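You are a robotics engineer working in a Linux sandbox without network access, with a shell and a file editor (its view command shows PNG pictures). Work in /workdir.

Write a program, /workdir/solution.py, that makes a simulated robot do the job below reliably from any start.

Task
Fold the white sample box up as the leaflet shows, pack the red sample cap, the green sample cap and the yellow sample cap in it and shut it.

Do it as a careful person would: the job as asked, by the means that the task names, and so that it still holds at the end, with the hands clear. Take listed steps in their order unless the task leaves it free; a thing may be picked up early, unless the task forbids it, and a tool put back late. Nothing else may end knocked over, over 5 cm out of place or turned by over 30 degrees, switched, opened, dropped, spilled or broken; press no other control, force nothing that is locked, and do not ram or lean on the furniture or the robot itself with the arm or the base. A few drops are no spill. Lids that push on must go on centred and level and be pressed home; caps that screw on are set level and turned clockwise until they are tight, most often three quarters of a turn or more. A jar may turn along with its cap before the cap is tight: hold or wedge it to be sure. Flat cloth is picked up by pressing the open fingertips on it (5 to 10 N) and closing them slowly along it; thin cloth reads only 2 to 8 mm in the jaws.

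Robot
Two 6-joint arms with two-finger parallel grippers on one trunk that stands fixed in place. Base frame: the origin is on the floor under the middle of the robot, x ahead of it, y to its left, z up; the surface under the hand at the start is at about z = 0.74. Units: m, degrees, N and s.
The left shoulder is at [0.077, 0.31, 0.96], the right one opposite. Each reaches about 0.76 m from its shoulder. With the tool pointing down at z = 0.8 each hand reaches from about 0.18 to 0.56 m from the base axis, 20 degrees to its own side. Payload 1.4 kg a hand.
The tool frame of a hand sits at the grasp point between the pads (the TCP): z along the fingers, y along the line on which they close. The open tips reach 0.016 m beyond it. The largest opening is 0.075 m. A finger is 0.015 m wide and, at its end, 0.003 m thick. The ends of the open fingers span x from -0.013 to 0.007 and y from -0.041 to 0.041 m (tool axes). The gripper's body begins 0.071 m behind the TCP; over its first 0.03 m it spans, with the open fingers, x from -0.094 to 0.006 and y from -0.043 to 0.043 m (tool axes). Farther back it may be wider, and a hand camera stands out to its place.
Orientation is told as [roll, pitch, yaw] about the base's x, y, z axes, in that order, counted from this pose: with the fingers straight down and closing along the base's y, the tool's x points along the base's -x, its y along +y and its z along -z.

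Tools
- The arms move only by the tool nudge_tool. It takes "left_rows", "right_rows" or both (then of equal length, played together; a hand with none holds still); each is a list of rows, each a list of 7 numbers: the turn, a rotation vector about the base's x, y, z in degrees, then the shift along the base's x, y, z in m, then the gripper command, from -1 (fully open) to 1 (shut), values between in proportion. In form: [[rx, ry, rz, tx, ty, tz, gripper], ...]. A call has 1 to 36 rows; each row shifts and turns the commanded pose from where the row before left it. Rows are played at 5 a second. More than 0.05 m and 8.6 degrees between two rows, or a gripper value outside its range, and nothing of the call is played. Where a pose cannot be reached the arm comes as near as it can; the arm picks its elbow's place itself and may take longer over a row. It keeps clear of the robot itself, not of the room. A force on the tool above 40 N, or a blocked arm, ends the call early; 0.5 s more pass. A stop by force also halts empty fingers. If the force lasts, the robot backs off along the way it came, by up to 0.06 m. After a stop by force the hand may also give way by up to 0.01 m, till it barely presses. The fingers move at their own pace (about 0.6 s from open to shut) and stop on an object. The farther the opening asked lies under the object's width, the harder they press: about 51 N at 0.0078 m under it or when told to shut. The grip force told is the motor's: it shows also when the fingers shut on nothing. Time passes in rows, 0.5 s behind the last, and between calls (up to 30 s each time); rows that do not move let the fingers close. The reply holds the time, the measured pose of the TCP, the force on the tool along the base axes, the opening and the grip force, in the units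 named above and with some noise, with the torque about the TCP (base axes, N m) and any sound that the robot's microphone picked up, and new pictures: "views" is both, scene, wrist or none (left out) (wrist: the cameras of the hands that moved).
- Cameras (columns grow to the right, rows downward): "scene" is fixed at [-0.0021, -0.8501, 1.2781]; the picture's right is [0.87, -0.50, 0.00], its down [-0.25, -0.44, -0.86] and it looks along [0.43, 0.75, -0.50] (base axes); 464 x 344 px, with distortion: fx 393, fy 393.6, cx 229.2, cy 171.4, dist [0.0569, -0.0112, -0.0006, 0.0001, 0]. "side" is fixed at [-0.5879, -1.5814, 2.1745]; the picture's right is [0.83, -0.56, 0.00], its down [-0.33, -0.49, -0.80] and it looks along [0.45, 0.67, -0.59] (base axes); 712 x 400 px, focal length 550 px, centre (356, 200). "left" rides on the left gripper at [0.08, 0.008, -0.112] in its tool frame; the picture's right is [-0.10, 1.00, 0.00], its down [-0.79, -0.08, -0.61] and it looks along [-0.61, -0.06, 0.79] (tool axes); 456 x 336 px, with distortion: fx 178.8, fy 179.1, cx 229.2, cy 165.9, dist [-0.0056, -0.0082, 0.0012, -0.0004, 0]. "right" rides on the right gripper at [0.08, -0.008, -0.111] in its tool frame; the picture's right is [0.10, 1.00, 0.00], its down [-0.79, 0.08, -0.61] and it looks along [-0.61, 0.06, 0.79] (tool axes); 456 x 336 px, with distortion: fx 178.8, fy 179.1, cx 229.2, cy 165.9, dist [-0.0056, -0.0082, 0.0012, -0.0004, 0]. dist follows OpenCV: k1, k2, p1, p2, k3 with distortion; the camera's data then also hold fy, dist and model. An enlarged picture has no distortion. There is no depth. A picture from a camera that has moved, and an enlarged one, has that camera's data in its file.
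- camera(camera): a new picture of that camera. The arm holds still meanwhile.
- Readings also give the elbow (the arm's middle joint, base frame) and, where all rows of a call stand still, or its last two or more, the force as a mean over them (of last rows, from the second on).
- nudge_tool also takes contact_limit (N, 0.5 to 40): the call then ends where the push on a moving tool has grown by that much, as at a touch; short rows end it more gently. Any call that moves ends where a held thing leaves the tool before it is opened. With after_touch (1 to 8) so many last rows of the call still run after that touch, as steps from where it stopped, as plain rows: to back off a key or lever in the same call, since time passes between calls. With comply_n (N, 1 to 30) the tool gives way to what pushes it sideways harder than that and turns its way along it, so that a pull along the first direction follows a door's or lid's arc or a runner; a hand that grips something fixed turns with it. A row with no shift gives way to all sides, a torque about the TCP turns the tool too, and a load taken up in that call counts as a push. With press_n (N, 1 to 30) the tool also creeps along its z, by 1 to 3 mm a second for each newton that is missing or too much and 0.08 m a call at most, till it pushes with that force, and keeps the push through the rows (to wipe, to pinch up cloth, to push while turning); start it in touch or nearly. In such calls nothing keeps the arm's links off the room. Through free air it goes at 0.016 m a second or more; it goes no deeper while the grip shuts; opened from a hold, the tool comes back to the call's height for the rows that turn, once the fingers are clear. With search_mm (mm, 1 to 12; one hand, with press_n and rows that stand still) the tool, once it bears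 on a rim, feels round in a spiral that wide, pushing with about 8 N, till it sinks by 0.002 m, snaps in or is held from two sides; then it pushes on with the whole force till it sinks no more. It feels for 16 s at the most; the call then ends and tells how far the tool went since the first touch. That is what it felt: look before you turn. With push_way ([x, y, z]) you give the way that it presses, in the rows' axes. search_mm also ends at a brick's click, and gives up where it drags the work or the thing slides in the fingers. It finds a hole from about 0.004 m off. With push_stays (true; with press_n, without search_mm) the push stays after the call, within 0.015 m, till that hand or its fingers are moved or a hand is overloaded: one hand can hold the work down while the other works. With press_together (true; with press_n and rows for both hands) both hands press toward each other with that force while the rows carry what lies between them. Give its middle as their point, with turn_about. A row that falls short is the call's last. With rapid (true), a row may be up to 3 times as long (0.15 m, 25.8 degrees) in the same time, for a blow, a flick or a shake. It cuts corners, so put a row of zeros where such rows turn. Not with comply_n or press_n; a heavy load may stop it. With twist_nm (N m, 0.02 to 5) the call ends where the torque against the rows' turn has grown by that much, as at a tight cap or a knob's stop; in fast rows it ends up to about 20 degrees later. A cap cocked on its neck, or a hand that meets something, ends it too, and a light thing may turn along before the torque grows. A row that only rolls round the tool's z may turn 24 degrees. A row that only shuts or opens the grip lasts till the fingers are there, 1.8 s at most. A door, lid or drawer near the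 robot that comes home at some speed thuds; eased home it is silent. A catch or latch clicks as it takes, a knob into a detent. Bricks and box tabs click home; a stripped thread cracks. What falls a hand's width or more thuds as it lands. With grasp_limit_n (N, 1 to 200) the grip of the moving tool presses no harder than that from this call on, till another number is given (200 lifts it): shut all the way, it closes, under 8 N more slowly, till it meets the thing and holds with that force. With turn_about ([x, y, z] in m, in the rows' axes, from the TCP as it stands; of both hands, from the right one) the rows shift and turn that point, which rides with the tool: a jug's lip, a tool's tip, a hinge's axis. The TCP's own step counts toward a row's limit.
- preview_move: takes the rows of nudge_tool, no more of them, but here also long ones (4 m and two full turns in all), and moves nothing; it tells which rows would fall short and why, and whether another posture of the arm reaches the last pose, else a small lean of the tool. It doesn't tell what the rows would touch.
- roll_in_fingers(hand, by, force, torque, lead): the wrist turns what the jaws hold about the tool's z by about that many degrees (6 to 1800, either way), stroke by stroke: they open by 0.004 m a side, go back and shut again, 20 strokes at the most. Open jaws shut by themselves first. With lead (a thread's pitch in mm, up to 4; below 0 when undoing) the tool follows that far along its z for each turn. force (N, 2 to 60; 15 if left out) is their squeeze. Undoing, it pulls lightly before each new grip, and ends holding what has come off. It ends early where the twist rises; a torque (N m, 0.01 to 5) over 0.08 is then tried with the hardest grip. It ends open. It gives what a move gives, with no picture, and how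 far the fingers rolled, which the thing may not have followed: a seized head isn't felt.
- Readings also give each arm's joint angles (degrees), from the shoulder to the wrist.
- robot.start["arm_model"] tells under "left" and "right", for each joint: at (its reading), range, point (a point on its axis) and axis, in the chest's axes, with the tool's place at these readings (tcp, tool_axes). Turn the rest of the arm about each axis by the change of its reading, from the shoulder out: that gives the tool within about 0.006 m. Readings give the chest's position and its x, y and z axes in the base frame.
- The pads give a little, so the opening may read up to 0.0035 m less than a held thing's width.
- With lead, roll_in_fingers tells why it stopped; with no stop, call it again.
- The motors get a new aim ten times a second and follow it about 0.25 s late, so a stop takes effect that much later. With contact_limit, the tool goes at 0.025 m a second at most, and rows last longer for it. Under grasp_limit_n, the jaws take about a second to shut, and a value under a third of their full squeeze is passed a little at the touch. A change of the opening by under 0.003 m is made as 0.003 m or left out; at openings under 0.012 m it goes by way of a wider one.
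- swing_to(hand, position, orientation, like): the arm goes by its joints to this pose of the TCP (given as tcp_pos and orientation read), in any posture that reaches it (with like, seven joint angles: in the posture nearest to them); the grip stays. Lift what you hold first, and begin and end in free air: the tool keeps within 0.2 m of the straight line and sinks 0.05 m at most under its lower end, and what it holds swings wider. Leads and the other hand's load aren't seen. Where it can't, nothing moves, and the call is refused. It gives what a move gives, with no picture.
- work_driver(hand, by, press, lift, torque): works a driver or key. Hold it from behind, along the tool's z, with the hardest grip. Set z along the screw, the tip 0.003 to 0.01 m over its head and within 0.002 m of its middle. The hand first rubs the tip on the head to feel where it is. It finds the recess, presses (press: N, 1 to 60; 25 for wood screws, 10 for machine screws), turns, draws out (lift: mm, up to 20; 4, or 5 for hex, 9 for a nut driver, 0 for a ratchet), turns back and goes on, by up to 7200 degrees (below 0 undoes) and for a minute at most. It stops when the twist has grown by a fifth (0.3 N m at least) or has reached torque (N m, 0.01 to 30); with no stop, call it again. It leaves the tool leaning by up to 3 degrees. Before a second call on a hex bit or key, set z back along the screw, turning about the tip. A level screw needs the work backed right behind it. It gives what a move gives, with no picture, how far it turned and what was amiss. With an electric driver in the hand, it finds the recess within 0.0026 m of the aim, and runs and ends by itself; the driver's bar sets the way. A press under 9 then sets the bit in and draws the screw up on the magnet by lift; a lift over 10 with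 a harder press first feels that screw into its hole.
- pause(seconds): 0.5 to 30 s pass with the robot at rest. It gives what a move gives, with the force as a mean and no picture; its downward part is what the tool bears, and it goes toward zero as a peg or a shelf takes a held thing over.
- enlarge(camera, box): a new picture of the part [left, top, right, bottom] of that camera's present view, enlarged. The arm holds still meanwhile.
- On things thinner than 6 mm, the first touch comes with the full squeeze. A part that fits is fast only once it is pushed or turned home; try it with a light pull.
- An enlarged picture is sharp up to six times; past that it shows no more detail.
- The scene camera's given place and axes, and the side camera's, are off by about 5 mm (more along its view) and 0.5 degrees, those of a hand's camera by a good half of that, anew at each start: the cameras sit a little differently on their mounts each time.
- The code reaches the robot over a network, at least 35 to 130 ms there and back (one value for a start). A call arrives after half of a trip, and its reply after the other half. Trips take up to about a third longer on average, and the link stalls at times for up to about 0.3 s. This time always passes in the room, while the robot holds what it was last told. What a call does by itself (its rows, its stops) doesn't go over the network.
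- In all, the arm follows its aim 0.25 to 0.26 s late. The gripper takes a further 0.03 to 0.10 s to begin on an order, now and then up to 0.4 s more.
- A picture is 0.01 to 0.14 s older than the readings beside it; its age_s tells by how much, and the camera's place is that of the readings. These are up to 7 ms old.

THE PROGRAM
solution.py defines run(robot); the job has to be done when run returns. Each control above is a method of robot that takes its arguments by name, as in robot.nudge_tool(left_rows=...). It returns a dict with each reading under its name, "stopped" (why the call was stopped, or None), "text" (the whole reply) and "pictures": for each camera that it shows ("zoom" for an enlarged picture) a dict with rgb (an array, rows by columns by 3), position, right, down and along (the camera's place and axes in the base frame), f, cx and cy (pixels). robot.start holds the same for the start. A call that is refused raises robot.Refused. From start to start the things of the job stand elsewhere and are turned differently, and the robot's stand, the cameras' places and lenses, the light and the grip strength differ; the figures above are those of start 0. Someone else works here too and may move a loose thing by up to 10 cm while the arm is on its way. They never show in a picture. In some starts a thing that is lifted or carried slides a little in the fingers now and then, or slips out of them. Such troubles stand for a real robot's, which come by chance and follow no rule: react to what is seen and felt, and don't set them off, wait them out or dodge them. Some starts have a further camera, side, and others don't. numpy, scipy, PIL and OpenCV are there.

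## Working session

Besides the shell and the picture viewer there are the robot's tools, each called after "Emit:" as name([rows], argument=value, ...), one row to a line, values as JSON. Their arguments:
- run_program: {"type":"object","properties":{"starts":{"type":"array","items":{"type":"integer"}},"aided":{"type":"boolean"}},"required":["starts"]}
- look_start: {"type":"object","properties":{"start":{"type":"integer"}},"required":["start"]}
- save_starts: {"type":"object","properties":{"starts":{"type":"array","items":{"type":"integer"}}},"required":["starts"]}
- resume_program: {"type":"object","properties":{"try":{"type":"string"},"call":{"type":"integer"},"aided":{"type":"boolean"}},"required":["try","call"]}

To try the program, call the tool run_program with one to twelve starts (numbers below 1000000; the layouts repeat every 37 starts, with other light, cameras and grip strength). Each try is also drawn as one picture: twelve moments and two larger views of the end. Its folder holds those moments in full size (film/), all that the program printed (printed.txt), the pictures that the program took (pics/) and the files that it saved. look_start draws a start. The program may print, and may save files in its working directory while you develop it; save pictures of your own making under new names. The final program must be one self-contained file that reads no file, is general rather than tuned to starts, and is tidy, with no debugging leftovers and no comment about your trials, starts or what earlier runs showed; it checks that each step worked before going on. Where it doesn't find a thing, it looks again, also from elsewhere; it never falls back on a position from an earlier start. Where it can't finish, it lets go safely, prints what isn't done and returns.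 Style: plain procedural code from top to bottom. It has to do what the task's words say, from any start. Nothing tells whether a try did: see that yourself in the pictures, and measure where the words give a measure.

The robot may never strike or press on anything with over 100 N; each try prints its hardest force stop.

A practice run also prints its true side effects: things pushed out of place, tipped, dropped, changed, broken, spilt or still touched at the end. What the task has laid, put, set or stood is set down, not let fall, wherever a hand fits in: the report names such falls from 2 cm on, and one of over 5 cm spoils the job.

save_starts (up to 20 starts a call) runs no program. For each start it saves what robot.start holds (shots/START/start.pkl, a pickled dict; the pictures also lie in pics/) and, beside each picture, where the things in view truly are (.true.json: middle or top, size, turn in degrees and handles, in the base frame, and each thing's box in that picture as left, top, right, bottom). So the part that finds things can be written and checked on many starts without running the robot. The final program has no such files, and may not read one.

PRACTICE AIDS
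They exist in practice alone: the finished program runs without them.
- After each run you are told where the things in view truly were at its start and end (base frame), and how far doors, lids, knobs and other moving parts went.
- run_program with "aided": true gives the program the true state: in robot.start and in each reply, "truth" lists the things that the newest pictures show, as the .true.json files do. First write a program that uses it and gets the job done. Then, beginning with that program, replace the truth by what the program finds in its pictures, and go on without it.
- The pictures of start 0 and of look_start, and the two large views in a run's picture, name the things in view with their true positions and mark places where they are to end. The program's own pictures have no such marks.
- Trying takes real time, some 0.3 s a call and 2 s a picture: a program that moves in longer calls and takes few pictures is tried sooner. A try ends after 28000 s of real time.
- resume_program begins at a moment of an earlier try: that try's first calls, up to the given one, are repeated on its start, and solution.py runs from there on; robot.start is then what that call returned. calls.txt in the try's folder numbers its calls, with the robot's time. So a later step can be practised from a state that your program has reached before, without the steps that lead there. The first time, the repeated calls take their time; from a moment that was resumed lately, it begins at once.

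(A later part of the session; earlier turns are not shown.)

Emit:
run_program(starts=[273,310,250,287,263,267,247,255,260,249,262,246], aided=false)

```text
start 273: the program ran to its end; ended at 1210 s after 746 calls; force stops 0; side effects: none; picture: runs/159_start273/film.png
truly, at the start (base frame, m): white sample box middle [0.401, -0.303, 0.741], turned 148.0 degrees; red sample cap middle [0.294, 0.035, 0.753], turned 8.0 degrees; white sample box inside top [0.4, -0.304, 0.743], turned 148.0 degrees; green sample cap middle [0.428, 0.095, 0.753], turned -134.0 degrees; yellow sample cap middle [0.552, 0.027, 0.753], turned -62.0 degrees; white paste jar middle [0.285, 0.365, 0.759], turned -90.0 degrees; white sample box right side middle [0.305, -0.244, 0.741], turned to 0.0 degrees (shut 90.0, open 0.0); purple paste jar middle [0.285, 0.195, 0.759], turned -90.0 degrees; white sample box right front ear middle [0.367, -0.144, 0.741], turned to -0.0 degrees (shut 90.0, open 0.0); white sample box right back ear middle [0.244, -0.343, 0.741], turned to 0.0 degrees (shut 90.0, open 0.0); teal box middle [0.47, 0.28, 0.767], turned -90.0 degrees; white sample box front wall middle [0.462, -0.203, 0.741], turned to -0.0 degrees (shut 90.0, open 0.0); white sample box back wall middle [0.34, -0.402, 0.741], turned to -0.0 degrees (shut 90.0, open 0.0); white sample box wall top middle [0.478, -0.178, 0.741], turned to -0.0 degrees (shut 90.0, open 0.0); white sample box inner wall middle [0.492, -0.154, 0.741], turned to -0.0 degrees (shut 90.0, open 0.0); white sample box left side middle [0.497, -0.361, 0.741], turned to 0.0 degrees (shut 90.0, open 0.0)
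truly, at the end (base frame, m): white sample box middle [0.415, -0.033, 0.741], turned 180.0 degrees; red sample cap middle [0.414, -0.077, 0.756], turned 2.0 degrees; white sample box inside top [0.415, -0.035, 0.743], turned 180.0 degrees; green sample cap middle [0.38, -0.011, 0.756], turned -97.0 degrees; yellow sample cap middle [0.45, -0.012, 0.756], turned 29.0 degrees; white sample box wall top middle [0.415, 0.055, 0.793], turned to 82.2 degrees (shut 90.0, open 0.0); white sample box right front ear middle [0.358, 0.055, 0.767], turned to 89.6 degrees (shut 90.0, open 0.0); white sample box right lid wing middle [0.335, -0.037, 0.769], turned to 94.9 degrees (shut 90.0, open 0.0); white sample box right side middle [0.329, -0.033, 0.767], turned to 90.3 degrees (shut 90.0, open 0.0); white sample box lid middle [0.415, -0.04, 0.789], turned to 94.3 degrees (shut 90.0, open 0.0); white sample box inner wall middle [0.415, 0.051, 0.768], turned to 96.9 degrees (shut 90.0, open 0.0); white sample box lid flap middle [0.415, 0.047, 0.765], turned to 85.5 degrees (shut 90.0, open 0.0); white sample box front wall middle [0.415, 0.058, 0.767], turned to 89.5 degrees (shut 90.0, open 0.0); white sample box left front ear middle [0.472, 0.055, 0.767], turned to 89.6 degrees (shut 90.0, open 0.0); white sample box right back ear middle [0.357, -0.121, 0.767], turned to 90.3 degrees (shut 90.0, open 0.0); white sample box left lid wing middle [0.495, -0.038, 0.769], turned to 95.2 degrees (shut 90.0, open 0.0)
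truly, parts that move: white sample box right side turns from 90 (shut) to 0 (open) degrees: 0 at the start, 0 to 161.1 on the way, 90.3 at the end; white sample box right front ear turns from 90 (shut) to 0 (open) degrees: -0 at the start, -78.9 to 172 on the way, 89.6 at the end; white sample box right back ear turns from 90 (shut) to 0 (open) degrees: 0 at the start, -78.8 to 172 on the way, 90.3 at the end; white sample box front wall turns from 90 (shut) to 0 (open) degrees: -0 at the start, -0.9 to 90.8 on the way, 89.5 at the end; white sample box back wall turns from 90 (shut) to 0 (open) degrees: -0 at the start, -2 to 90.6 on the way, 87.7 at the end; white sample box wall top turns from 90 (shut) to 0 (open) degrees: -0 at the start, -0 to 98 on the way, 82.2 at the end; white sample box inner wall turns from 90 (shut) to 0 (open) degrees: -0 at the start, -0.6 to 106.8 on the way, 96.9 at the end; white sample box left side turns from 90 (shut) to 0 (open) degrees: 0 at the start, 0 to 160.9 on the way, 90.3 at the end
The box is folded, packed and shut.

start 310: the program ran to its end; ended at 1205 s after 759 calls; force stops 0; side effects: none; picture: runs/159_start310/film.png
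truly, at the start (base frame, m): white sample box middle [0.401, -0.303, 0.741], turned 148.0 degrees; red sample cap middle [0.294, 0.035, 0.753], turned 8.0 degrees; white sample box inside top [0.4, -0.304, 0.743], turned 148.0 degrees; green sample cap middle [0.428, 0.095, 0.753], turned -134.0 degrees; yellow sample cap middle [0.552, 0.027, 0.753], turned -62.0 degrees; white paste jar middle [0.285, 0.365, 0.759], turned -90.0 degrees; white sample box right side middle [0.305, -0.244, 0.741], turned to 0.0 degrees (shut 90.0, open 0.0); teal box middle [0.47, 0.28, 0.767], turned -90.0 degrees; white sample box right back ear middle [0.244, -0.343, 0.741], turned to 0.0 degrees (shut 90.0, open 0.0); white sample box right front ear middle [0.367, -0.144, 0.741], turned to -0.0 degrees (shut 90.0, open 0.0); white sample box back wall middle [0.34, -0.402, 0.741], turned to -0.0 degrees (shut 90.0, open 0.0); white sample box front wall middle [0.462, -0.203, 0.741], turned to -0.0 degrees (shut 90.0, open 0.0); purple paste jar middle [0.285, 0.195, 0.759], turned -90.0 degrees; white sample box wall top middle [0.478, -0.178, 0.741], turned to -0.0 degrees (shut 90.0, open 0.0); white sample box inner wall middle [0.492, -0.154, 0.741], turned to -0.0 degrees (shut 90.0, open 0.0); white sample box left side middle [0.497, -0.361, 0.741], turned to 0.0 degrees (shut 90.0, open 0.0)
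truly, at the end (base frame, m): white sample box middle [0.419, -0.057, 0.741], turned -179.0 degrees; red sample cap middle [0.419, -0.098, 0.756], turned 3.0 degrees; white sample box inside top [0.419, -0.059, 0.743], turned -179.0 degrees; green sample cap middle [0.381, -0.039, 0.756], turned -107.0 degrees; yellow sample cap middle [0.453, -0.037, 0.756], turned 80.0 degrees; white sample box right front ear middle [0.361, 0.031, 0.767], turned to 89.6 degrees (shut 90.0, open 0.0); white sample box wall top middle [0.418, 0.031, 0.793], turned to 81.4 degrees (shut 90.0, open 0.0); purple paste jar middle [0.285, 0.195, 0.759], turned -90.0 degrees; white sample box right lid wing middle [0.341, -0.291, 0.761], turned to 96.0 degrees (shut 90.0, open 0.0); white sample box front wall middle [0.418, 0.035, 0.767], turned to 89.5 degrees (shut 90.0, open 0.0); white sample box inner wall middle [0.418, 0.028, 0.768], turned to 97.7 degrees (shut 90.0, open 0.0); white sample box lid flap middle [0.422, -0.383, 0.76], turned to 61.4 degrees (shut 90.0, open 0.0); white sample box right side middle [0.332, -0.058, 0.767], turned to 90.4 degrees (shut 90.0, open 0.0); white sample box lid middle [0.421, -0.286, 0.742], turned to -0.2 degrees (shut 90.0, open 0.0); white sample box left front ear middle [0.475, 0.032, 0.767], turned to 89.6 degrees (shut 90.0, open 0.0); white sample box left lid wing middle [0.502, -0.289, 0.761], turned to 93.7 degrees (shut 90.0, open 0.0)
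truly, parts that move: white sample box right side turns from 90 (shut) to 0 (open) degrees: 0 at the start, 0 to 161.1 on the way, 90.4 at the end; white sample box right back ear turns from 90 (shut) to 0 (open) degrees: 0 at the start, -78.6 to 172 on the way, 93.2 at the end; white sample box right front ear turns from 90 (shut) to 0 (open) degrees: -0 at the start, -78.6 to 172 on the way, 89.6 at the end; white sample box back wall turns from 90 (shut) to 0 (open) degrees: -0 at the start, -2 to 2.1 on the way, 0.1 at the end; white sample box front wall turns from 90 (shut) to 0 (open) degrees: -0 at the start, -1.1 to 90.7 on the way, 89.5 at the end; white sample box wall top turns from 90 (shut) to 0 (open) degrees: -0 at the start, -0 to 97.9 on the way, 81.4 at the end; white sample box inner wall turns from 90 (shut) to 0 (open) degrees: -0 at the start, -0 to 108.6 on the way, 97.7 at the end; white sample box left side turns from 90 (shut) to 0 (open) degrees: 0 at the start, 0 to 160.7 on the way, 90.4 at the end
Trouble before the lid is shut: it found no way there; nothing moved
Trouble before the lid is shut: it found no way there; nothing moved
Trouble before the lid is shut: it found no way there; nothing moved
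Trouble before the lid is shut: it found no way there; nothing moved
The job is not finished: could not see to it that the lid is shut

start 250: the program ran to its end; ended at 1371 s after 868 calls; force stops 1, the hardest at 40 N; side effects: none; picture: runs/159_start250/film.png
truly, at the start (base frame, m): white sample box middle [0.467, -0.303, 0.741], turned -174.0 degrees; red sample cap middle [0.346, 0.013, 0.753], turned -53.0 degrees; white sample box inside top [0.467, -0.304, 0.743], turned -174.0 degrees; green sample cap middle [0.433, 0.003, 0.753], turned 96.0 degrees; yellow sample cap middle [0.419, 0.108, 0.753], turned -60.0 degrees; white paste jar middle [0.335, 0.365, 0.759], turned -90.0 degrees; white sample box right front ear middle [0.344, -0.197, 0.741], turned to -0.0 degrees (shut 90.0, open 0.0); white sample box right side middle [0.355, -0.314, 0.741], turned to 0.0 degrees (shut 90.0, open 0.0); white sample box front wall middle [0.455, -0.186, 0.741], turned to -0.0 degrees (shut 90.0, open 0.0); white sample box wall top middle [0.452, -0.157, 0.741], turned to -0.0 degrees (shut 90.0, open 0.0); white sample box inner wall middle [0.45, -0.129, 0.741], turned to 0.0 degrees (shut 90.0, open 0.0); purple paste jar middle [0.335, 0.195, 0.759], turned -90.0 degrees; white sample box right back ear middle [0.367, -0.43, 0.741], turned to 0.0 degrees (shut 90.0, open 0.0); white sample box back wall middle [0.478, -0.419, 0.741], turned to -0.0 degrees (shut 90.0, open 0.0); white sample box left front ear middle [0.567, -0.175, 0.741], turned to -0.0 degrees (shut 90.0, open 0.0); white sample box left side middle [0.578, -0.291, 0.741], turned to 0.0 degrees (shut 90.0, open 0.0)
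truly, at the end (base frame, m): white sample box middle [0.393, -0.044, 0.741], turned -180.0 degrees; red sample cap middle [0.392, -0.085, 0.756], turned 176.0 degrees; white sample box inside top [0.393, -0.046, 0.743], turned -180.0 degrees; green sample cap middle [0.353, -0.025, 0.756], turned 127.0 degrees; yellow sample cap middle [0.431, -0.024, 0.756], turned 101.0 degrees; white sample box wall top middle [0.393, 0.045, 0.793], turned to 81.1 degrees (shut 90.0, open 0.0); white sample box right front ear middle [0.336, 0.044, 0.767], turned to 89.6 degrees (shut 90.0, open 0.0); white sample box right lid wing middle [0.315, -0.049, 0.771], turned to 100.3 degrees (shut 90.0, open 0.0); white sample box right side middle [0.307, -0.044, 0.767], turned to 90.2 degrees (shut 90.0, open 0.0); white sample box lid middle [0.393, -0.051, 0.79], turned to 93.8 degrees (shut 90.0, open 0.0); white sample box inner wall middle [0.393, 0.041, 0.768], turned to 98.0 degrees (shut 90.0, open 0.0); white sample box lid flap middle [0.393, 0.036, 0.767], turned to 86.0 degrees (shut 90.0, open 0.0); white sample box front wall middle [0.393, 0.048, 0.767], turned to 89.5 degrees (shut 90.0, open 0.0); white sample box left front ear middle [0.45, 0.045, 0.767], turned to 89.6 degrees (shut 90.0, open 0.0); white sample box right back ear middle [0.336, -0.133, 0.767], turned to 89.5 degrees (shut 90.0, open 0.0); white sample box left lid wing middle [0.474, -0.048, 0.77], turned to 93.8 degrees (shut 90.0, open 0.0)
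truly, parts that move: white sample box right front ear turns from 90 (shut) to 0 (open) degrees: -0 at the start, -77.4 to 172 on the way, 89.6 at the end; white sample box right side turns from 90 (shut) to 0 (open) degrees: 0 at the start, 0 to 160.7 on the way, 90.2 at the end; white sample box front wall turns from 90 (shut) to 0 (open) degrees: -0 at the start, -0.9 to 91.2 on the way, 89.5 at the end; white sample box wall top turns from 90 (shut) to 0 (open) degrees: -0 at the start, -0 to 96.9 on the way, 81.1 at the end; white sample box inner wall turns from 90 (shut) to 0 (open) degrees: 0 at the start, -0.1 to 110.5 on the way, 98 at the end; white sample box right back ear turns from 90 (shut) to 0 (open) degrees: 0 at the start, -77.4 to 172 on the way, 89.5 at the end; white sample box back wall turns from 90 (shut) to 0 (open) degrees: -0 at the start, -2 to 90.6 on the way, 87.7 at the end; white sample box left front ear turns from 90 (shut) to 0 (open) degrees: -0 at the start, -76.6 to 172 on the way, 89.6 at the end
Trouble before the tabs are locked: stopped in row 2 (right hand): the force on the tool passed its limit at 40 N (the readings are from after the stop); the commanded pose is now the measured one
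Trouble before a wing is up: the left hand is held up
The box is folded, packed and shut.

start 287: the program ran to its end; ended at 1197 s after 755 calls; force stops 0; side effects: none; picture: runs/159_start287/film.png
truly, at the start (base frame, m): white sample box middle [0.467, -0.303, 0.741], turned -174.0 degrees; red sample cap middle [0.346, 0.013, 0.753], turned -53.0 degrees; white sample box inside top [0.467, -0.304, 0.743], turned -174.0 degrees; green sample cap middle [0.433, 0.003, 0.753], turned 96.0 degrees; yellow sample cap middle [0.419, 0.108, 0.753], turned -60.0 degrees; white paste jar middle [0.335, 0.365, 0.759], turned -90.0 degrees; white sample box right front ear middle [0.344, -0.197, 0.741], turned to -0.0 degrees (shut 90.0, open 0.0); white sample box right side middle [0.355, -0.314, 0.741], turned to 0.0 degrees (shut 90.0, open 0.0); white sample box front wall middle [0.455, -0.186, 0.741], turned to -0.0 degrees (shut 90.0, open 0.0); white sample box wall top middle [0.452, -0.157, 0.741], turned to -0.0 degrees (shut 90.0, open 0.0); white sample box inner wall middle [0.45, -0.129, 0.741], turned to 0.0 degrees (shut 90.0, open 0.0); purple paste jar middle [0.335, 0.195, 0.759], turned -90.0 degrees; white sample box right back ear middle [0.367, -0.43, 0.741], turned to 0.0 degrees (shut 90.0, open 0.0); white sample box back wall middle [0.478, -0.419, 0.741], turned to -0.0 degrees (shut 90.0, open 0.0); white sample box left front ear middle [0.567, -0.175, 0.741], turned to -0.0 degrees (shut 90.0, open 0.0); white sample box left side middle [0.578, -0.291, 0.741], turned to 0.0 degrees (shut 90.0, open 0.0)
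truly, at the end (base frame, m): white sample box middle [0.391, -0.042, 0.741], turned -179.0 degrees; red sample cap middle [0.389, -0.084, 0.756], turned 144.0 degrees; white sample box inside top [0.391, -0.043, 0.743], turned -179.0 degrees; green sample cap middle [0.354, -0.02, 0.756], turned 101.0 degrees; yellow sample cap middle [0.426, -0.022, 0.756], turned 81.0 degrees; white sample box wall top middle [0.39, 0.047, 0.793], turned to 81.5 degrees (shut 90.0, open 0.0); white sample box right front ear middle [0.333, 0.046, 0.767], turned to 89.6 degrees (shut 90.0, open 0.0); white sample box right lid wing middle [0.31, -0.047, 0.77], turned to 93.3 degrees (shut 90.0, open 0.0); white sample box right side middle [0.305, -0.043, 0.767], turned to 90.1 degrees (shut 90.0, open 0.0); white sample box lid middle [0.391, -0.049, 0.79], turned to 94.1 degrees (shut 90.0, open 0.0); white sample box inner wall middle [0.39, 0.043, 0.768], turned to 97.6 degrees (shut 90.0, open 0.0); white sample box lid flap middle [0.39, 0.039, 0.766], turned to 85.7 degrees (shut 90.0, open 0.0); white sample box front wall middle [0.39, 0.05, 0.767], turned to 89.5 degrees (shut 90.0, open 0.0); white sample box left front ear middle [0.447, 0.048, 0.767], turned to 89.6 degrees (shut 90.0, open 0.0); white sample box right back ear middle [0.335, -0.131, 0.767], turned to 89.6 degrees (shut 90.0, open 0.0); white sample box left lid wing middle [0.471, -0.045, 0.77], turned to 95.3 degrees (shut 90.0, open 0.0)
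truly, parts that move: white sample box right front ear turns from 90 (shut) to 0 (open) degrees: -0 at the start, -78.6 to 172 on the way, 89.6 at the end; white sample box right side turns from 90 (shut) to 0 (open) degrees: 0 at the start, 0 to 161 on the way, 90.1 at the end; white sample box front wall turns from 90 (shut) to 0 (open) degrees: -0 at the start, -0.5 to 90.7 on the way, 89.5 at the end; white sample box wall top turns from 90 (shut) to 0 (open) degrees: -0 at the start, -0 to 97.4 on the way, 81.5 at the end; white sample box inner wall turns from 90 (shut) to 0 (open) degrees: 0 at the start, -0.2 to 110.8 on the way, 97.6 at the end; white sample box right back ear turns from 90 (shut) to 0 (open) degrees: 0 at the start, -78.5 to 172 on the way, 89.6 at the end; white sample box back wall turns from 90 (shut) to 0 (open) degrees: -0 at the start, -1.9 to 90.6 on the way, 87.7 at the end; white sample box left front ear turns from 90 (shut) to 0 (open) degrees: -0 at the start, -78.2 to 171.9 on the way, 89.6 at the end
Trouble before the lid is shut: it found no way there; nothing moved
The box is folded, packed and shut.

start 263: the program ran to its end; ended at 1058 s after 663 calls; force stops 0; side effects: none; picture: runs/159_start263/film.png
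truly, at the start (base frame, m): white sample box middle [0.506, -0.145, 0.741], turned 178.0 degrees; red sample cap middle [0.403, 0.203, 0.753], turned 28.0 degrees; white sample box inside top [0.506, -0.147, 0.743], turned 178.0 degrees; green sample cap middle [0.742, 0.218, 0.753], turned -159.0 degrees; yellow sample cap middle [0.594, 0.281, 0.753], turned 117.0 degrees; white sample box right side middle [0.394, -0.142, 0.741], turned to 0.0 degrees (shut 90.0, open 0.0); white sample box right front ear middle [0.398, -0.025, 0.741], turned to -0.0 degrees (shut 90.0, open 0.0); white sample box right back ear middle [0.391, -0.259, 0.741], turned to 0.0 degrees (shut 90.0, open 0.0); purple paste jar middle [0.385, 0.395, 0.759], turned -90.0 degrees; white sample box front wall middle [0.51, -0.028, 0.741], turned to -0.0 degrees (shut 90.0, open 0.0); white sample box inner wall middle [0.511, 0.029, 0.741], turned to 0.0 degrees (shut 90.0, open 0.0); white sample box wall top middle [0.51, 0.001, 0.741], turned to -0.0 degrees (shut 90.0, open 0.0); white sample box back wall middle [0.503, -0.263, 0.741], turned to -0.0 degrees (shut 90.0, open 0.0); white sample box right lid wing middle [0.398, -0.375, 0.741], turned to 0.0 degrees (shut 90.0, open 0.0); white sample box left side middle [0.619, -0.148, 0.741], turned to 0.0 degrees (shut 90.0, open 0.0); white sample box left front ear middle [0.622, -0.031, 0.741], turned to -0.0 degrees (shut 90.0, open 0.0)
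truly, at the end (base frame, m): white sample box middle [0.424, 0.033, 0.741], turned 177.0 degrees; red sample cap middle [0.419, -0.009, 0.756], turned -55.0 degrees; white sample box inside top [0.424, 0.031, 0.743], turned 177.0 degrees; green sample cap middle [0.389, 0.055, 0.756], turned 100.0 degrees; yellow sample cap middle [0.458, 0.052, 0.756], turned 128.0 degrees; white sample box wall top middle [0.429, 0.121, 0.793], turned to 81.6 degrees (shut 90.0, open 0.0); white sample box right front ear middle [0.372, 0.124, 0.767], turned to 89.6 degrees (shut 90.0, open 0.0); white sample box right lid wing middle [0.345, 0.033, 0.772], turned to 98.9 degrees (shut 90.0, open 0.0); white sample box right side middle [0.338, 0.037, 0.767], turned to 90.5 degrees (shut 90.0, open 0.0); white sample box lid middle [0.424, 0.026, 0.792], turned to 92.8 degrees (shut 90.0, open 0.0); white sample box lid flap middle [0.428, 0.113, 0.77], turned to 87.0 degrees (shut 90.0, open 0.0); white sample box inner wall middle [0.429, 0.117, 0.768], turned to 97.5 degrees (shut 90.0, open 0.0); white sample box front wall middle [0.429, 0.124, 0.767], turned to 89.5 degrees (shut 90.0, open 0.0); white sample box left front ear middle [0.486, 0.118, 0.767], turned to 89.6 degrees (shut 90.0, open 0.0); white sample box right back ear middle [0.362, -0.052, 0.767], turned to 91.3 degrees (shut 90.0, open 0.0); white sample box left lid wing middle [0.504, 0.024, 0.772], turned to 95.5 degrees (shut 90.0, open 0.0)
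truly, parts that move: white sample box right side turns from 90 (shut) to 0 (open) degrees: 0 at the start, 0 to 160.9 on the way, 90.5 at the end; white sample box right front ear turns from 90 (shut) to 0 (open) degrees: -0 at the start, -77.9 to 172 on the way, 89.6 at the end; white sample box right back ear turns from 90 (shut) to 0 (open) degrees: 0 at the start, -77.8 to 172 on the way, 91.3 at the end; white sample box front wall turns from 90 (shut) to 0 (open) degrees: -0 at the start, -0.7 to 90.7 on the way, 89.5 at the end; white sample box inner wall turns from 90 (shut) to 0 (open) degrees: 0 at the start, -0.4 to 109.7 on the way, 97.5 at the end; white sample box wall top turns from 90 (shut) to 0 (open) degrees: -0 at the start, -0 to 97.8 on the way, 81.6 at the end; white sample box back wall turns from 90 (shut) to 0 (open) degrees: -0 at the start, -2.1 to 90.6 on the way, 87.7 at the end; white sample box right lid wing turns from 90 (shut) to 0 (open) degrees: 0 at the start, -0.1 to 172 on the way, 98.9 at the end
The box is folded, packed and shut.

start 267: the program ran to its end; ended at 1080 s after 699 calls; force stops 0; side effects: none; picture: runs/159_start267/film.png
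truly, at the start (base frame, m): white sample box middle [0.467, -0.224, 0.741], turned 171.0 degrees; red sample cap middle [0.521, 0.021, 0.753], turned 100.0 degrees; white sample box inside top [0.467, -0.225, 0.743], turned 171.0 degrees; green sample cap middle [0.68, 0.039, 0.753], turned 168.0 degrees; yellow sample cap middle [0.361, 0.164, 0.753], turned -64.0 degrees; white sample box right side middle [0.356, -0.206, 0.741], turned to 0.0 degrees (shut 90.0, open 0.0); purple paste jar middle [0.335, 0.245, 0.759], turned -90.0 degrees; white sample box right back ear middle [0.338, -0.321, 0.741], turned to 0.0 degrees (shut 90.0, open 0.0); white sample box right front ear middle [0.375, -0.09, 0.741], turned to -0.0 degrees (shut 90.0, open 0.0); white sample box back wall middle [0.449, -0.339, 0.741], turned to -0.0 degrees (shut 90.0, open 0.0); white sample box inner wall middle [0.494, -0.051, 0.741], turned to 0.0 degrees (shut 90.0, open 0.0); white sample box wall top middle [0.49, -0.079, 0.741], turned to -0.0 degrees (shut 90.0, open 0.0); white sample box front wall middle [0.485, -0.108, 0.741], turned to -0.0 degrees (shut 90.0, open 0.0); white sample box right lid wing middle [0.33, -0.437, 0.741], turned to 0.0 degrees (shut 90.0, open 0.0); white sample box left side middle [0.578, -0.241, 0.741], turned to 0.0 degrees (shut 90.0, open 0.0); white sample box lid middle [0.431, -0.45, 0.741], turned to 0.0 degrees (shut 90.0, open 0.0)
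truly, at the end (base frame, m): white sample box middle [0.375, -0.005, 0.741], turned -178.0 degrees; red sample cap middle [0.377, -0.047, 0.756], turned 36.0 degrees; white sample box inside top [0.375, -0.006, 0.743], turned -178.0 degrees; green sample cap middle [0.41, 0.017, 0.756], turned -35.0 degrees; yellow sample cap middle [0.338, 0.015, 0.756], turned -4.0 degrees; white sample box wall top middle [0.371, 0.084, 0.793], turned to 83.8 degrees (shut 90.0, open 0.0); white sample box right front ear middle [0.315, 0.081, 0.767], turned to 89.6 degrees (shut 90.0, open 0.0); white sample box inner wall middle [0.372, 0.08, 0.768], turned to 95.4 degrees (shut 90.0, open 0.0); white sample box front wall middle [0.371, 0.087, 0.767], turned to 89.5 degrees (shut 90.0, open 0.0); white sample box right side middle [0.289, -0.008, 0.767], turned to 90.4 degrees (shut 90.0, open 0.0); white sample box right lid wing middle [0.295, -0.012, 0.769], turned to 95.0 degrees (shut 90.0, open 0.0); white sample box lid flap middle [0.372, 0.076, 0.765], turned to 85.2 degrees (shut 90.0, open 0.0); white sample box lid middle [0.376, -0.012, 0.789], turned to 94.5 degrees (shut 90.0, open 0.0); white sample box left front ear middle [0.429, 0.086, 0.767], turned to 89.6 degrees (shut 90.0, open 0.0); white sample box right back ear middle [0.321, -0.095, 0.767], turned to 89.5 degrees (shut 90.0, open 0.0); white sample box left lid wing middle [0.456, -0.006, 0.769], turned to 95.1 degrees (shut 90.0, open 0.0)
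truly, parts that move: white sample box right side turns from 90 (shut) to 0 (open) degrees: 0 at the start, 0 to 161.1 on the way, 90.4 at the end; white sample box right back ear turns from 90 (shut) to 0 (open) degrees: 0 at the start, -78.6 to 172 on the way, 89.5 at the end; white sample box right front ear turns from 90 (shut) to 0 (open) degrees: -0 at the start, -78.7 to 172 on the way, 89.6 at the end; white sample box back wall turns from 90 (shut) to 0 (open) degrees: -0 at the start, -2.1 to 90.6 on the way, 87.7 at the end; white sample box inner wall turns from 90 (shut) to 0 (open) degrees: 0 at the start, -0.3 to 110.3 on the way, 95.4 at the end; white sample box wall top turns from 90 (shut) to 0 (open) degrees: -0 at the start, -0 to 97.3 on the way, 83.8 at the end; white sample box front wall turns from 90 (shut) to 0 (open) degrees: -0 at the start, -1 to 90.6 on the way, 89.5 at the end; white sample box right lid wing turns from 90 (shut) to 0 (open) degrees: 0 at the start, 0 to 172 on the way, 95 at the end
The box is folded, packed and shut.

start 247: the program ran to its end; ended at 1265 s after 814 calls; force stops 0; side effects: none; picture: runs/159_start247/film.png
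truly, at the start (base frame, m): white sample box middle [0.494, -0.191, 0.741], turned -178.0 degrees; red sample cap middle [0.388, 0.13, 0.753], turned -87.0 degrees; white sample box inside top [0.494, -0.193, 0.743], turned -178.0 degrees; green sample cap middle [0.632, 0.087, 0.753], turned -110.0 degrees; yellow sample cap middle [0.674, 0.183, 0.753], turned 110.0 degrees; white sample box right front ear middle [0.379, -0.077, 0.741], turned to -0.0 degrees (shut 90.0, open 0.0); white sample box right side middle [0.382, -0.195, 0.741], turned to 0.0 degrees (shut 90.0, open 0.0); purple paste jar middle [0.385, 0.345, 0.759], turned -90.0 degrees; white sample box front wall middle [0.491, -0.074, 0.741], turned to -0.0 degrees (shut 90.0, open 0.0); white sample box wall top middle [0.49, -0.045, 0.741], turned to -0.0 degrees (shut 90.0, open 0.0); white sample box right back ear middle [0.386, -0.311, 0.741], turned to 0.0 degrees (shut 90.0, open 0.0); white sample box inner wall middle [0.489, -0.017, 0.741], turned to 0.0 degrees (shut 90.0, open 0.0); white sample box back wall middle [0.498, -0.308, 0.741], turned to -0.0 degrees (shut 90.0, open 0.0); white sample box left front ear middle [0.603, -0.07, 0.741], turned to -0.0 degrees (shut 90.0, open 0.0); white sample box left side middle [0.607, -0.188, 0.741], turned to 0.0 degrees (shut 90.0, open 0.0); white sample box right lid wing middle [0.4, -0.427, 0.741], turned to 0.0 degrees (shut 90.0, open 0.0)
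truly, at the end (base frame, m): white sample box middle [0.422, 0.035, 0.741], turned 179.0 degrees; white sample box inside top [0.422, 0.033, 0.743], turned 179.0 degrees; green sample cap middle [0.386, 0.055, 0.756], turned -113.0 degrees; yellow sample cap middle [0.456, 0.054, 0.756], turned 124.0 degrees; white sample box wall top middle [0.423, 0.123, 0.793], turned to 82.1 degrees (shut 90.0, open 0.0); white sample box right front ear middle [0.366, 0.124, 0.767], turned to 89.6 degrees (shut 90.0, open 0.0); white sample box right lid wing middle [0.344, 0.032, 0.77], turned to 100.4 degrees (shut 90.0, open 0.0); white sample box right side middle [0.336, 0.036, 0.767], turned to 90.4 degrees (shut 90.0, open 0.0); white sample box lid middle [0.422, 0.028, 0.79], turned to 94.0 degrees (shut 90.0, open 0.0); white sample box inner wall middle [0.423, 0.12, 0.768], turned to 97.0 degrees (shut 90.0, open 0.0); white sample box lid flap middle [0.423, 0.115, 0.766], turned to 85.8 degrees (shut 90.0, open 0.0); white sample box front wall middle [0.423, 0.127, 0.767], turned to 89.5 degrees (shut 90.0, open 0.0); white sample box left front ear middle [0.48, 0.123, 0.767], turned to 89.6 degrees (shut 90.0, open 0.0); white sample box right back ear middle [0.363, -0.053, 0.767], turned to 90.2 degrees (shut 90.0, open 0.0); white sample box left lid wing middle [0.5, 0.03, 0.77], turned to 100.4 degrees (shut 90.0, open 0.0); white sample box left side middle [0.508, 0.034, 0.767], turned to 90.5 degrees (shut 90.0, open 0.0)
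truly, parts that move: white sample box right front ear turns from 90 (shut) to 0 (open) degrees: -0 at the start, -78.3 to 172 on the way, 89.6 at the end; white sample box right side turns from 90 (shut) to 0 (open) degrees: 0 at the start, 0 to 161 on the way, 90.4 at the end; white sample box front wall turns from 90 (shut) to 0 (open) degrees: -0 at the start, -1 to 90.7 on the way, 89.5 at the end; white sample box wall top turns from 90 (shut) to 0 (open) degrees: -0 at the start, -0 to 97.9 on the way, 82.1 at the end; white sample box right back ear turns from 90 (shut) to 0 (open) degrees: 0 at the start, -78.3 to 172 on the way, 90.2 at the end; white sample box inner wall turns from 90 (shut) to 0 (open) degrees: 0 at the start, -0.2 to 109.9 on the way, 97 at the end; white sample box back wall turns from 90 (shut) to 0 (open) degrees: -0 at the start, -4.4 to 90.6 on the way, 87.7 at the end; white sample box left front ear turns from 90 (shut) to 0 (open) degrees: -0 at the start, -78.9 to 172 on the way, 89.6 at the end
Trouble before a back ear is in: the right hand is held up
Trouble before a wing is up: the left hand is held up
Trouble before a wing is up: stopped in row 7 (right hand): the arm was blocked (hand on something outside); the commanded pose is now the measured one
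The box is folded, packed and shut.

start 255: the program ran to its end; ended at 1183 s after 761 calls; force stops 0; side effects: none; picture: runs/159_start255/film.png
truly, at the start (base frame, m): white sample box middle [0.501, -0.213, 0.741], turned 156.0 degrees; red sample cap middle [0.474, 0.054, 0.753], turned 105.0 degrees; white sample box inside top [0.5, -0.215, 0.743], turned 156.0 degrees; green sample cap middle [0.395, 0.148, 0.753], turned 138.0 degrees; yellow sample cap middle [0.655, 0.039, 0.753], turned -31.0 degrees; white sample box right side middle [0.399, -0.167, 0.741], turned to 0.0 degrees (shut 90.0, open 0.0); white sample box right back ear middle [0.351, -0.273, 0.741], turned to 0.0 degrees (shut 90.0, open 0.0); purple paste jar middle [0.335, 0.245, 0.759], turned -90.0 degrees; white sample box right front ear middle [0.447, -0.06, 0.741], turned to -0.0 degrees (shut 90.0, open 0.0); white sample box back wall middle [0.453, -0.32, 0.741], turned to -0.0 degrees (shut 90.0, open 0.0); white sample box right lid wing middle [0.312, -0.383, 0.741], turned to 0.0 degrees (shut 90.0, open 0.0); white sample box front wall middle [0.549, -0.106, 0.741], turned to -0.0 degrees (shut 90.0, open 0.0); white sample box lid middle [0.406, -0.422, 0.741], turned to 0.0 degrees (shut 90.0, open 0.0); white sample box wall top middle [0.561, -0.08, 0.741], turned to -0.0 degrees (shut 90.0, open 0.0); white sample box inner wall middle [0.573, -0.054, 0.741], turned to 0.0 degrees (shut 90.0, open 0.0); white sample box left side middle [0.603, -0.259, 0.741], turned to 0.0 degrees (shut 90.0, open 0.0)
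truly, at the end (base frame, m): white sample box middle [0.37, 0.004, 0.741], turned 180.0 degrees; red sample cap middle [0.368, -0.043, 0.756], turned 67.0 degrees; white sample box inside top [0.37, 0.002, 0.743], turned 180.0 degrees; green sample cap middle [0.334, 0.023, 0.756], turned 116.0 degrees; yellow sample cap middle [0.407, 0.024, 0.756], turned 103.0 degrees; white sample box wall top middle [0.371, 0.092, 0.793], turned to 83.6 degrees (shut 90.0, open 0.0); white sample box right front ear middle [0.314, 0.092, 0.766], turned to 89.6 degrees (shut 90.0, open 0.0); white sample box right lid wing middle [0.29, 0.0, 0.77], turned to 94.2 degrees (shut 90.0, open 0.0); white sample box right side middle [0.284, 0.004, 0.767], turned to 91.1 degrees (shut 90.0, open 0.0); white sample box lid middle [0.37, -0.003, 0.79], turned to 93.9 degrees (shut 90.0, open 0.0); white sample box inner wall middle [0.371, 0.088, 0.768], turned to 95.5 degrees (shut 90.0, open 0.0); white sample box lid flap middle [0.371, 0.084, 0.767], turned to 85.9 degrees (shut 90.0, open 0.0); white sample box front wall middle [0.371, 0.095, 0.767], turned to 89.5 degrees (shut 90.0, open 0.0); white sample box left front ear middle [0.428, 0.092, 0.767], turned to 89.6 degrees (shut 90.0, open 0.0); white sample box right back ear middle [0.313, -0.084, 0.766], turned to 90.8 degrees (shut 90.0, open 0.0); white sample box left lid wing middle [0.451, -0.001, 0.77], turned to 95.1 degrees (shut 90.0, open 0.0)
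truly, parts that move: white sample box right side turns from 90 (shut) to 0 (open) degrees: 0 at the start, 0 to 160.8 on the way, 91.1 at the end; white sample box right back ear turns from 90 (shut) to 0 (open) degrees: 0 at the start, -77.6 to 172 on the way, 90.8 at the end; white sample box right front ear turns from 90 (shut) to 0 (open) degrees: -0 at the start, -77.7 to 172 on the way, 89.6 at the end; white sample box back wall turns from 90 (shut) to 0 (open) degrees: -0 at the start, -2.4 to 90.6 on the way, 87.7 at the end; white sample box right lid wing turns from 90 (shut) to 0 (open) degrees: 0 at the start, 0 to 171.1 on the way, 94.2 at the end; white sample box front wall turns from 90 (shut) to 0 (open) degrees: -0 at the start, -0.9 to 90.6 on the way, 89.5 at the end; white sample box lid turns from 90 (shut) to 0 (open) degrees: 0 at the start, -0.8 to 93.9 on the way, 93.9 at the end; white sample box wall top turns from 90 (shut) to 0 (open) degrees: -0 at the start, -0.1 to 97.8 on the way, 83.6 at the end
The box is folded, packed and shut.

start 260: the program ran to its end; ended at 1064 s after 690 calls; force stops 0; side effects: none; picture: runs/159_start260/film.png
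truly, at the start (base frame, m): white sample box middle [0.505, -0.209, 0.741], turned 160.0 degrees; red sample cap middle [0.322, -0.041, 0.753], turned 19.0 degrees; white sample box inside top [0.505, -0.21, 0.743], turned 160.0 degrees; green sample cap middle [0.33, 0.138, 0.753], turned -114.0 degrees; yellow sample cap middle [0.649, 0.199, 0.753], turned 85.0 degrees; purple paste jar middle [0.335, 0.295, 0.759], turned -90.0 degrees; white sample box right side middle [0.4, -0.17, 0.741], turned to 0.0 degrees (shut 90.0, open 0.0); white sample box right back ear middle [0.36, -0.28, 0.741], turned to 0.0 degrees (shut 90.0, open 0.0); white sample box right front ear middle [0.44, -0.06, 0.741], turned to -0.0 degrees (shut 90.0, open 0.0); white sample box right lid wing middle [0.33, -0.392, 0.741], turned to 0.0 degrees (shut 90.0, open 0.0); white sample box back wall middle [0.465, -0.319, 0.741], turned to -0.0 degrees (shut 90.0, open 0.0); white sample box inner wall middle [0.565, -0.044, 0.741], turned to 0.0 degrees (shut 90.0, open 0.0); white sample box front wall middle [0.545, -0.098, 0.741], turned to -0.0 degrees (shut 90.0, open 0.0); white sample box wall top middle [0.555, -0.071, 0.741], turned to -0.0 degrees (shut 90.0, open 0.0); white sample box lid middle [0.427, -0.424, 0.741], turned to 0.0 degrees (shut 90.0, open 0.0); white paste jar middle [0.335, 0.465, 0.759], turned -90.0 degrees
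truly, at the end (base frame, m): white sample box middle [0.385, 0.036, 0.741], turned 178.0 degrees; red sample cap middle [0.383, -0.008, 0.756], turned -29.0 degrees; green sample cap middle [0.351, 0.057, 0.756], turned -141.0 degrees; yellow sample cap middle [0.418, 0.056, 0.756], turned 173.0 degrees; white sample box wall top middle [0.388, 0.124, 0.793], turned to 81.9 degrees (shut 90.0, open 0.0); white sample box right front ear middle [0.331, 0.126, 0.766], turned to 89.6 degrees (shut 90.0, open 0.0); white sample box right lid wing middle [0.305, 0.035, 0.772], turned to 95.7 degrees (shut 90.0, open 0.0); white sample box right side middle [0.299, 0.039, 0.767], turned to 91.2 degrees (shut 90.0, open 0.0); white sample box lid middle [0.385, 0.029, 0.792], turned to 92.8 degrees (shut 90.0, open 0.0); white sample box lid flap middle [0.388, 0.116, 0.77], turned to 87.0 degrees (shut 90.0, open 0.0); white sample box inner wall middle [0.388, 0.12, 0.768], turned to 97.2 degrees (shut 90.0, open 0.0); white sample box front wall middle [0.388, 0.127, 0.767], turned to 89.5 degrees (shut 90.0, open 0.0); white sample box left front ear middle [0.445, 0.122, 0.767], turned to 89.6 degrees (shut 90.0, open 0.0); white sample box right back ear middle [0.325, -0.05, 0.766], turned to 91.4 degrees (shut 90.0, open 0.0); white sample box left lid wing middle [0.465, 0.029, 0.772], turned to 95.5 degrees (shut 90.0, open 0.0); white sample box back wall middle [0.382, -0.057, 0.767], turned to 87.7 degrees (shut 90.0, open 0.0)
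truly, parts that move: white sample box right side turns from 90 (shut) to 0 (open) degrees: 0 at the start, 0 to 161.1 on the way, 91.2 at the end; white sample box right back ear turns from 90 (shut) to 0 (open) degrees: 0 at the start, -78.8 to 172 on the way, 91.4 at the end; white sample box right front ear turns from 90 (shut) to 0 (open) degrees: -0 at the start, -78.9 to 172 on the way, 89.6 at the end; white sample box right lid wing turns from 90 (shut) to 0 (open) degrees: 0 at the start, 0 to 172 on the way, 95.7 at the end; white sample box back wall turns from 90 (shut) to 0 (open) degrees: -0 at the start, -2 to 90.5 on the way, 87.7 at the end; white sample box inner wall turns from 90 (shut) to 0 (open) degrees: 0 at the start, -0.1 to 109.7 on the way, 97.2 at the end; white sample box front wall turns from 90 (shut) to 0 (open) degrees: -0 at the start, -0.4 to 90.8 on the way, 89.5 at the end; white sample box wall top turns from 90 (shut) to 0 (open) degrees: -0 at the start, -0 to 97.8 on the way, 81.9 at the end
The box is folded, packed and shut.

start 249: the program ran to its end; ended at 1103 s after 717 calls; force stops 0; side effects: none; picture: runs/159_start249/film.png
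truly, at the start (base frame, m): white sample box middle [0.545, -0.194, 0.741], turned 133.0 degrees; red sample cap middle [0.453, 0.035, 0.753], turned 128.0 degrees; white sample box inside top [0.544, -0.195, 0.743], turned 133.0 degrees; green sample cap middle [0.491, 0.138, 0.753], turned 61.0 degrees; yellow sample cap middle [0.618, 0.061, 0.753], turned -100.0 degrees; purple paste jar middle [0.385, 0.245, 0.759], turned -90.0 degrees; white sample box right back ear middle [0.383, -0.193, 0.741], turned to 0.0 degrees (shut 90.0, open 0.0); white sample box right lid wing middle [0.306, -0.279, 0.741], turned to 0.0 degrees (shut 90.0, open 0.0); white sample box right side middle [0.468, -0.113, 0.741], turned to 0.0 degrees (shut 90.0, open 0.0); white sample box back wall middle [0.459, -0.275, 0.741], turned to -0.0 degrees (shut 90.0, open 0.0); white sample box lid middle [0.378, -0.351, 0.741], turned to -0.0 degrees (shut 90.0, open 0.0); white paste jar middle [0.385, 0.415, 0.759], turned -90.0 degrees; white sample box lid flap middle [0.3, -0.425, 0.741], turned to 0.0 degrees (shut 90.0, open 0.0); white sample box right front ear middle [0.554, -0.032, 0.741], turned to -0.0 degrees (shut 90.0, open 0.0); white sample box left back ear middle [0.537, -0.356, 0.741], turned to 0.0 degrees (shut 90.0, open 0.0); white sample box left lid wing middle [0.445, -0.428, 0.741], turned to 0.0 degrees (shut 90.0, open 0.0)
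truly, at the end (base frame, m): white sample box middle [0.414, 0.004, 0.741], turned -180.0 degrees; red sample cap middle [0.415, -0.043, 0.756], turned 46.0 degrees; white sample box inside top [0.414, 0.002, 0.743], turned -180.0 degrees; green sample cap middle [0.377, 0.025, 0.756], turned 68.0 degrees; yellow sample cap middle [0.45, 0.025, 0.756], turned -75.0 degrees; white sample box wall top middle [0.414, 0.092, 0.793], turned to 83.0 degrees (shut 90.0, open 0.0); white sample box right front ear middle [0.357, 0.092, 0.767], turned to 89.6 degrees (shut 90.0, open 0.0); white sample box right lid wing middle [0.334, -0.001, 0.77], turned to 95.6 degrees (shut 90.0, open 0.0); white sample box right side middle [0.328, 0.004, 0.767], turned to 90.5 degrees (shut 90.0, open 0.0); white sample box inner wall middle [0.414, 0.089, 0.768], turned to 96.2 degrees (shut 90.0, open 0.0); white sample box lid flap middle [0.414, 0.084, 0.767], turned to 86.0 degrees (shut 90.0, open 0.0); white sample box front wall middle [0.414, 0.096, 0.767], turned to 89.5 degrees (shut 90.0, open 0.0); white sample box lid middle [0.414, -0.003, 0.79], turned to 93.8 degrees (shut 90.0, open 0.0); white sample box left front ear middle [0.471, 0.092, 0.767], turned to 89.6 degrees (shut 90.0, open 0.0); white sample box right back ear middle [0.357, -0.085, 0.767], turned to 89.5 degrees (shut 90.0, open 0.0); white sample box left lid wing middle [0.495, 0.0, 0.77], turned to 93.6 degrees (shut 90.0, open 0.0)
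truly, parts that move: white sample box right back ear turns from 90 (shut) to 0 (open) degrees: 0 at the start, -78.9 to 172 on the way, 89.5 at the end; white sample box right lid wing turns from 90 (shut) to 0 (open) degrees: 0 at the start, 0 to 172 on the way, 95.6 at the end; white sample box right side turns from 90 (shut) to 0 (open) degrees: 0 at the start, -0.1 to 161.3 on the way, 90.5 at the end; white sample box back wall turns from 90 (shut) to 0 (open) degrees: -0 at the start, -2 to 90.6 on the way, 87.6 at the end; white sample box lid turns from 90 (shut) to 0 (open) degrees: -0 at the start, -1.1 to 93.8 on the way, 93.8 at the end; white sample box lid flap turns from 90 (shut) to 0 (open) degrees: 0 at the start, 0 to 117.7 on the way, 86 at the end; white sample box right front ear turns from 90 (shut) to 0 (open) degrees: -0 at the start, -78.9 to 172 on the way, 89.6 at the end; white sample box left back ear turns from 90 (shut) to 0 (open) degrees: 0 at the start, -77.5 to 159.6 on the way, 89.5 at the end
The box is folded, packed and shut.

start 262: the program ran to its end; ended at 1292 s after 828 calls; force stops 0; side effects: none; picture: runs/159_start262/film.png
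truly, at the start (base frame, m): white sample box middle [0.489, -0.146, 0.741], turned 171.0 degrees; red sample cap middle [0.236, 0.162, 0.753], turned 30.0 degrees; white sample box inside top [0.489, -0.148, 0.743], turned 171.0 degrees; green sample cap middle [0.401, 0.129, 0.753], turned 166.0 degrees; yellow sample cap middle [0.273, -0.037, 0.753], turned -35.0 degrees; white sample box right side middle [0.378, -0.129, 0.741], turned to 0.0 degrees (shut 90.0, open 0.0); white sample box right back ear middle [0.36, -0.244, 0.741], turned to 0.0 degrees (shut 90.0, open 0.0); purple paste jar middle [0.235, 0.245, 0.759], turned -90.0 degrees; white sample box back wall middle [0.471, -0.262, 0.741], turned to -0.0 degrees (shut 90.0, open 0.0); white sample box right front ear middle [0.396, -0.013, 0.741], turned to -0.0 degrees (shut 90.0, open 0.0); white sample box right lid wing middle [0.352, -0.36, 0.741], turned to 0.0 degrees (shut 90.0, open 0.0); white sample box front wall middle [0.507, -0.03, 0.741], turned to -0.0 degrees (shut 90.0, open 0.0); white sample box inner wall middle [0.516, 0.026, 0.741], turned to 0.0 degrees (shut 90.0, open 0.0); white sample box wall top middle [0.511, -0.002, 0.741], turned to -0.0 degrees (shut 90.0, open 0.0); white sample box lid middle [0.454, -0.373, 0.741], turned to 0.0 degrees (shut 90.0, open 0.0); white sample box left side middle [0.6, -0.163, 0.741], turned to 0.0 degrees (shut 90.0, open 0.0)
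truly, at the end (base frame, m): white sample box middle [0.397, -0.001, 0.741], turned -180.0 degrees; red sample cap middle [0.397, -0.047, 0.756], turned 42.0 degrees; white sample box inside top [0.397, -0.003, 0.743], turned -180.0 degrees; white sample box wall top middle [0.397, 0.088, 0.793], turned to 82.6 degrees (shut 90.0, open 0.0); white sample box right front ear middle [0.34, 0.087, 0.767], turned to 89.6 degrees (shut 90.0, open 0.0); white sample box right side middle [0.311, -0.001, 0.767], turned to 90.9 degrees (shut 90.0, open 0.0); white sample box right lid wing middle [0.317, -0.006, 0.769], turned to 95.5 degrees (shut 90.0, open 0.0); white sample box inner wall middle [0.397, 0.084, 0.768], turned to 96.5 degrees (shut 90.0, open 0.0); white sample box front wall middle [0.397, 0.091, 0.767], turned to 89.5 degrees (shut 90.0, open 0.0); white sample box lid middle [0.397, -0.008, 0.789], turned to 94.4 degrees (shut 90.0, open 0.0); white sample box lid flap middle [0.397, 0.079, 0.765], turned to 85.4 degrees (shut 90.0, open 0.0); white sample box left front ear middle [0.453, 0.088, 0.767], turned to 89.6 degrees (shut 90.0, open 0.0); white sample box right back ear middle [0.34, -0.089, 0.767], turned to 90.9 degrees (shut 90.0, open 0.0); white sample box left lid wing middle [0.478, -0.005, 0.769], turned to 94.3 degrees (shut 90.0, open 0.0); white sample box left side middle [0.483, 0.0, 0.767], turned to 90.8 degrees (shut 90.0, open 0.0); white sample box back wall middle [0.397, -0.093, 0.767], turned to 87.8 degrees (shut 90.0, open 0.0)
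truly, parts that move: white sample box right side turns from 90 (shut) to 0 (open) degrees: 0 at the start, 0 to 160.7 on the way, 90.9 at the end; white sample box right back ear turns from 90 (shut) to 0 (open) degrees: 0 at the start, -77.4 to 172 on the way, 90.9 at the end; white sample box back wall turns from 90 (shut) to 0 (open) degrees: -0 at the start, -7.7 to 90.6 on the way, 87.8 at the end; white sample box right front ear turns from 90 (shut) to 0 (open) degrees: -0 at the start, -77.4 to 172 on the way, 89.6 at the end; white sample box right lid wing turns from 90 (shut) to 0 (open) degrees: 0 at the start, 0 to 172 on the way, 95.5 at the end; white sample box front wall turns from 90 (shut) to 0 (open) degrees: -0 at the start, -1.3 to 90.7 on the way, 89.5 at the end; white sample box inner wall turns from 90 (shut) to 0 (open) degrees: 0 at the start, 0 to 109.9 on the way, 96.5 at the end; white sample box wall top turns from 90 (shut) to 0 (open) degrees: -0 at the start, -0 to 98.1 on the way, 82.6 at the end
Trouble before a side is up: the right camera does not see the box and its folds
Trouble before a back ear is in: the right hand is held up
The box is folded, packed and shut.

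start 246: the program ran to its end; ended at 1078 s after 688 calls; force stops 0; side effects: none; picture: runs/159_start246/film.png
truly, at the start (base frame, m): white sample box middle [0.524, -0.148, 0.741], turned 176.0 degrees; red sample cap middle [0.371, 0.122, 0.753], turned -44.0 degrees; white sample box inside top [0.524, -0.15, 0.743], turned 176.0 degrees; green sample cap middle [0.516, 0.146, 0.753], turned -12.0 degrees; yellow sample cap middle [0.677, 0.097, 0.753], turned 18.0 degrees; white sample box right side middle [0.412, -0.141, 0.741], turned to 0.0 degrees (shut 90.0, open 0.0); purple paste jar middle [0.335, 0.345, 0.759], turned -90.0 degrees; white sample box right front ear middle [0.42, -0.024, 0.741], turned to -0.0 degrees (shut 90.0, open 0.0); white sample box right back ear middle [0.404, -0.257, 0.741], turned to 0.0 degrees (shut 90.0, open 0.0); white sample box inner wall middle [0.536, 0.026, 0.741], turned to 0.0 degrees (shut 90.0, open 0.0); white sample box wall top middle [0.534, -0.002, 0.741], turned to -0.0 degrees (shut 90.0, open 0.0); white sample box front wall middle [0.532, -0.031, 0.741], turned to -0.0 degrees (shut 90.0, open 0.0); white sample box back wall middle [0.516, -0.265, 0.741], turned to -0.0 degrees (shut 90.0, open 0.0); white sample box right lid wing middle [0.407, -0.374, 0.741], turned to 0.0 degrees (shut 90.0, open 0.0); teal box middle [0.52, 0.43, 0.767], turned -90.0 degrees; white paste jar middle [0.335, 0.515, 0.759], turned -90.0 degrees
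truly, at the end (base frame, m): white sample box middle [0.385, 0.04, 0.741], turned 178.0 degrees; red sample cap middle [0.381, -0.003, 0.756], turned -115.0 degrees; white sample box inside top [0.385, 0.038, 0.743], turned 178.0 degrees; green sample cap middle [0.347, 0.063, 0.756], turned -22.0 degrees; yellow sample cap middle [0.418, 0.06, 0.756], turned 44.0 degrees; white sample box wall top middle [0.389, 0.128, 0.793], turned to 80.9 degrees (shut 90.0, open 0.0); white sample box right front ear middle [0.332, 0.131, 0.767], turned to 89.6 degrees (shut 90.0, open 0.0); white sample box right lid wing middle [0.305, 0.04, 0.773], turned to 95.8 degrees (shut 90.0, open 0.0); white sample box right side middle [0.298, 0.043, 0.767], turned to 90.3 degrees (shut 90.0, open 0.0); white sample box lid middle [0.384, 0.033, 0.793], turned to 92.2 degrees (shut 90.0, open 0.0); white sample box lid flap middle [0.388, 0.12, 0.772], turned to 87.5 degrees (shut 90.0, open 0.0); white sample box inner wall middle [0.388, 0.124, 0.768], turned to 98.2 degrees (shut 90.0, open 0.0); white sample box front wall middle [0.389, 0.132, 0.767], turned to 89.5 degrees (shut 90.0, open 0.0); white sample box left front ear middle [0.446, 0.126, 0.767], turned to 89.6 degrees (shut 90.0, open 0.0); white sample box right back ear middle [0.323, -0.045, 0.767], turned to 91.2 degrees (shut 90.0, open 0.0); white sample box left lid wing middle [0.465, 0.033, 0.773], turned to 94.2 degrees (shut 90.0, open 0.0)
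truly, parts that move: white sample box right side turns from 90 (shut) to 0 (open) degrees: 0 at the start, 0 to 161.4 on the way, 90.3 at the end; white sample box right front ear turns from 90 (shut) to 0 (open) degrees: -0 at the start, -78.9 to 172 on the way, 89.6 at the end; white sample box right back ear turns from 90 (shut) to 0 (open) degrees: 0 at the start, -78.9 to 172 on the way, 91.2 at the end; white sample box inner wall turns from 90 (shut) to 0 (open) degrees: 0 at the start, -0.1 to 110 on the way, 98.2 at the end; white sample box wall top turns from 90 (shut) to 0 (open) degrees: -0 at the start, -0.3 to 94.4 on the way, 80.9 at the end; white sample box front wall turns from 90 (shut) to 0 (open) degrees: -0 at the start, -0.1 to 90.7 on the way, 89.5 at the end; white sample box back wall turns from 90 (shut) to 0 (open) degrees: -0 at the start, -2 to 90.6 on the way, 87.6 at the end; white sample box right lid wing turns from 90 (shut) to 0 (open) degrees: 0 at the start, 0 to 172 on the way, 95.8 at the end
The box is folded, packed and shut.
```

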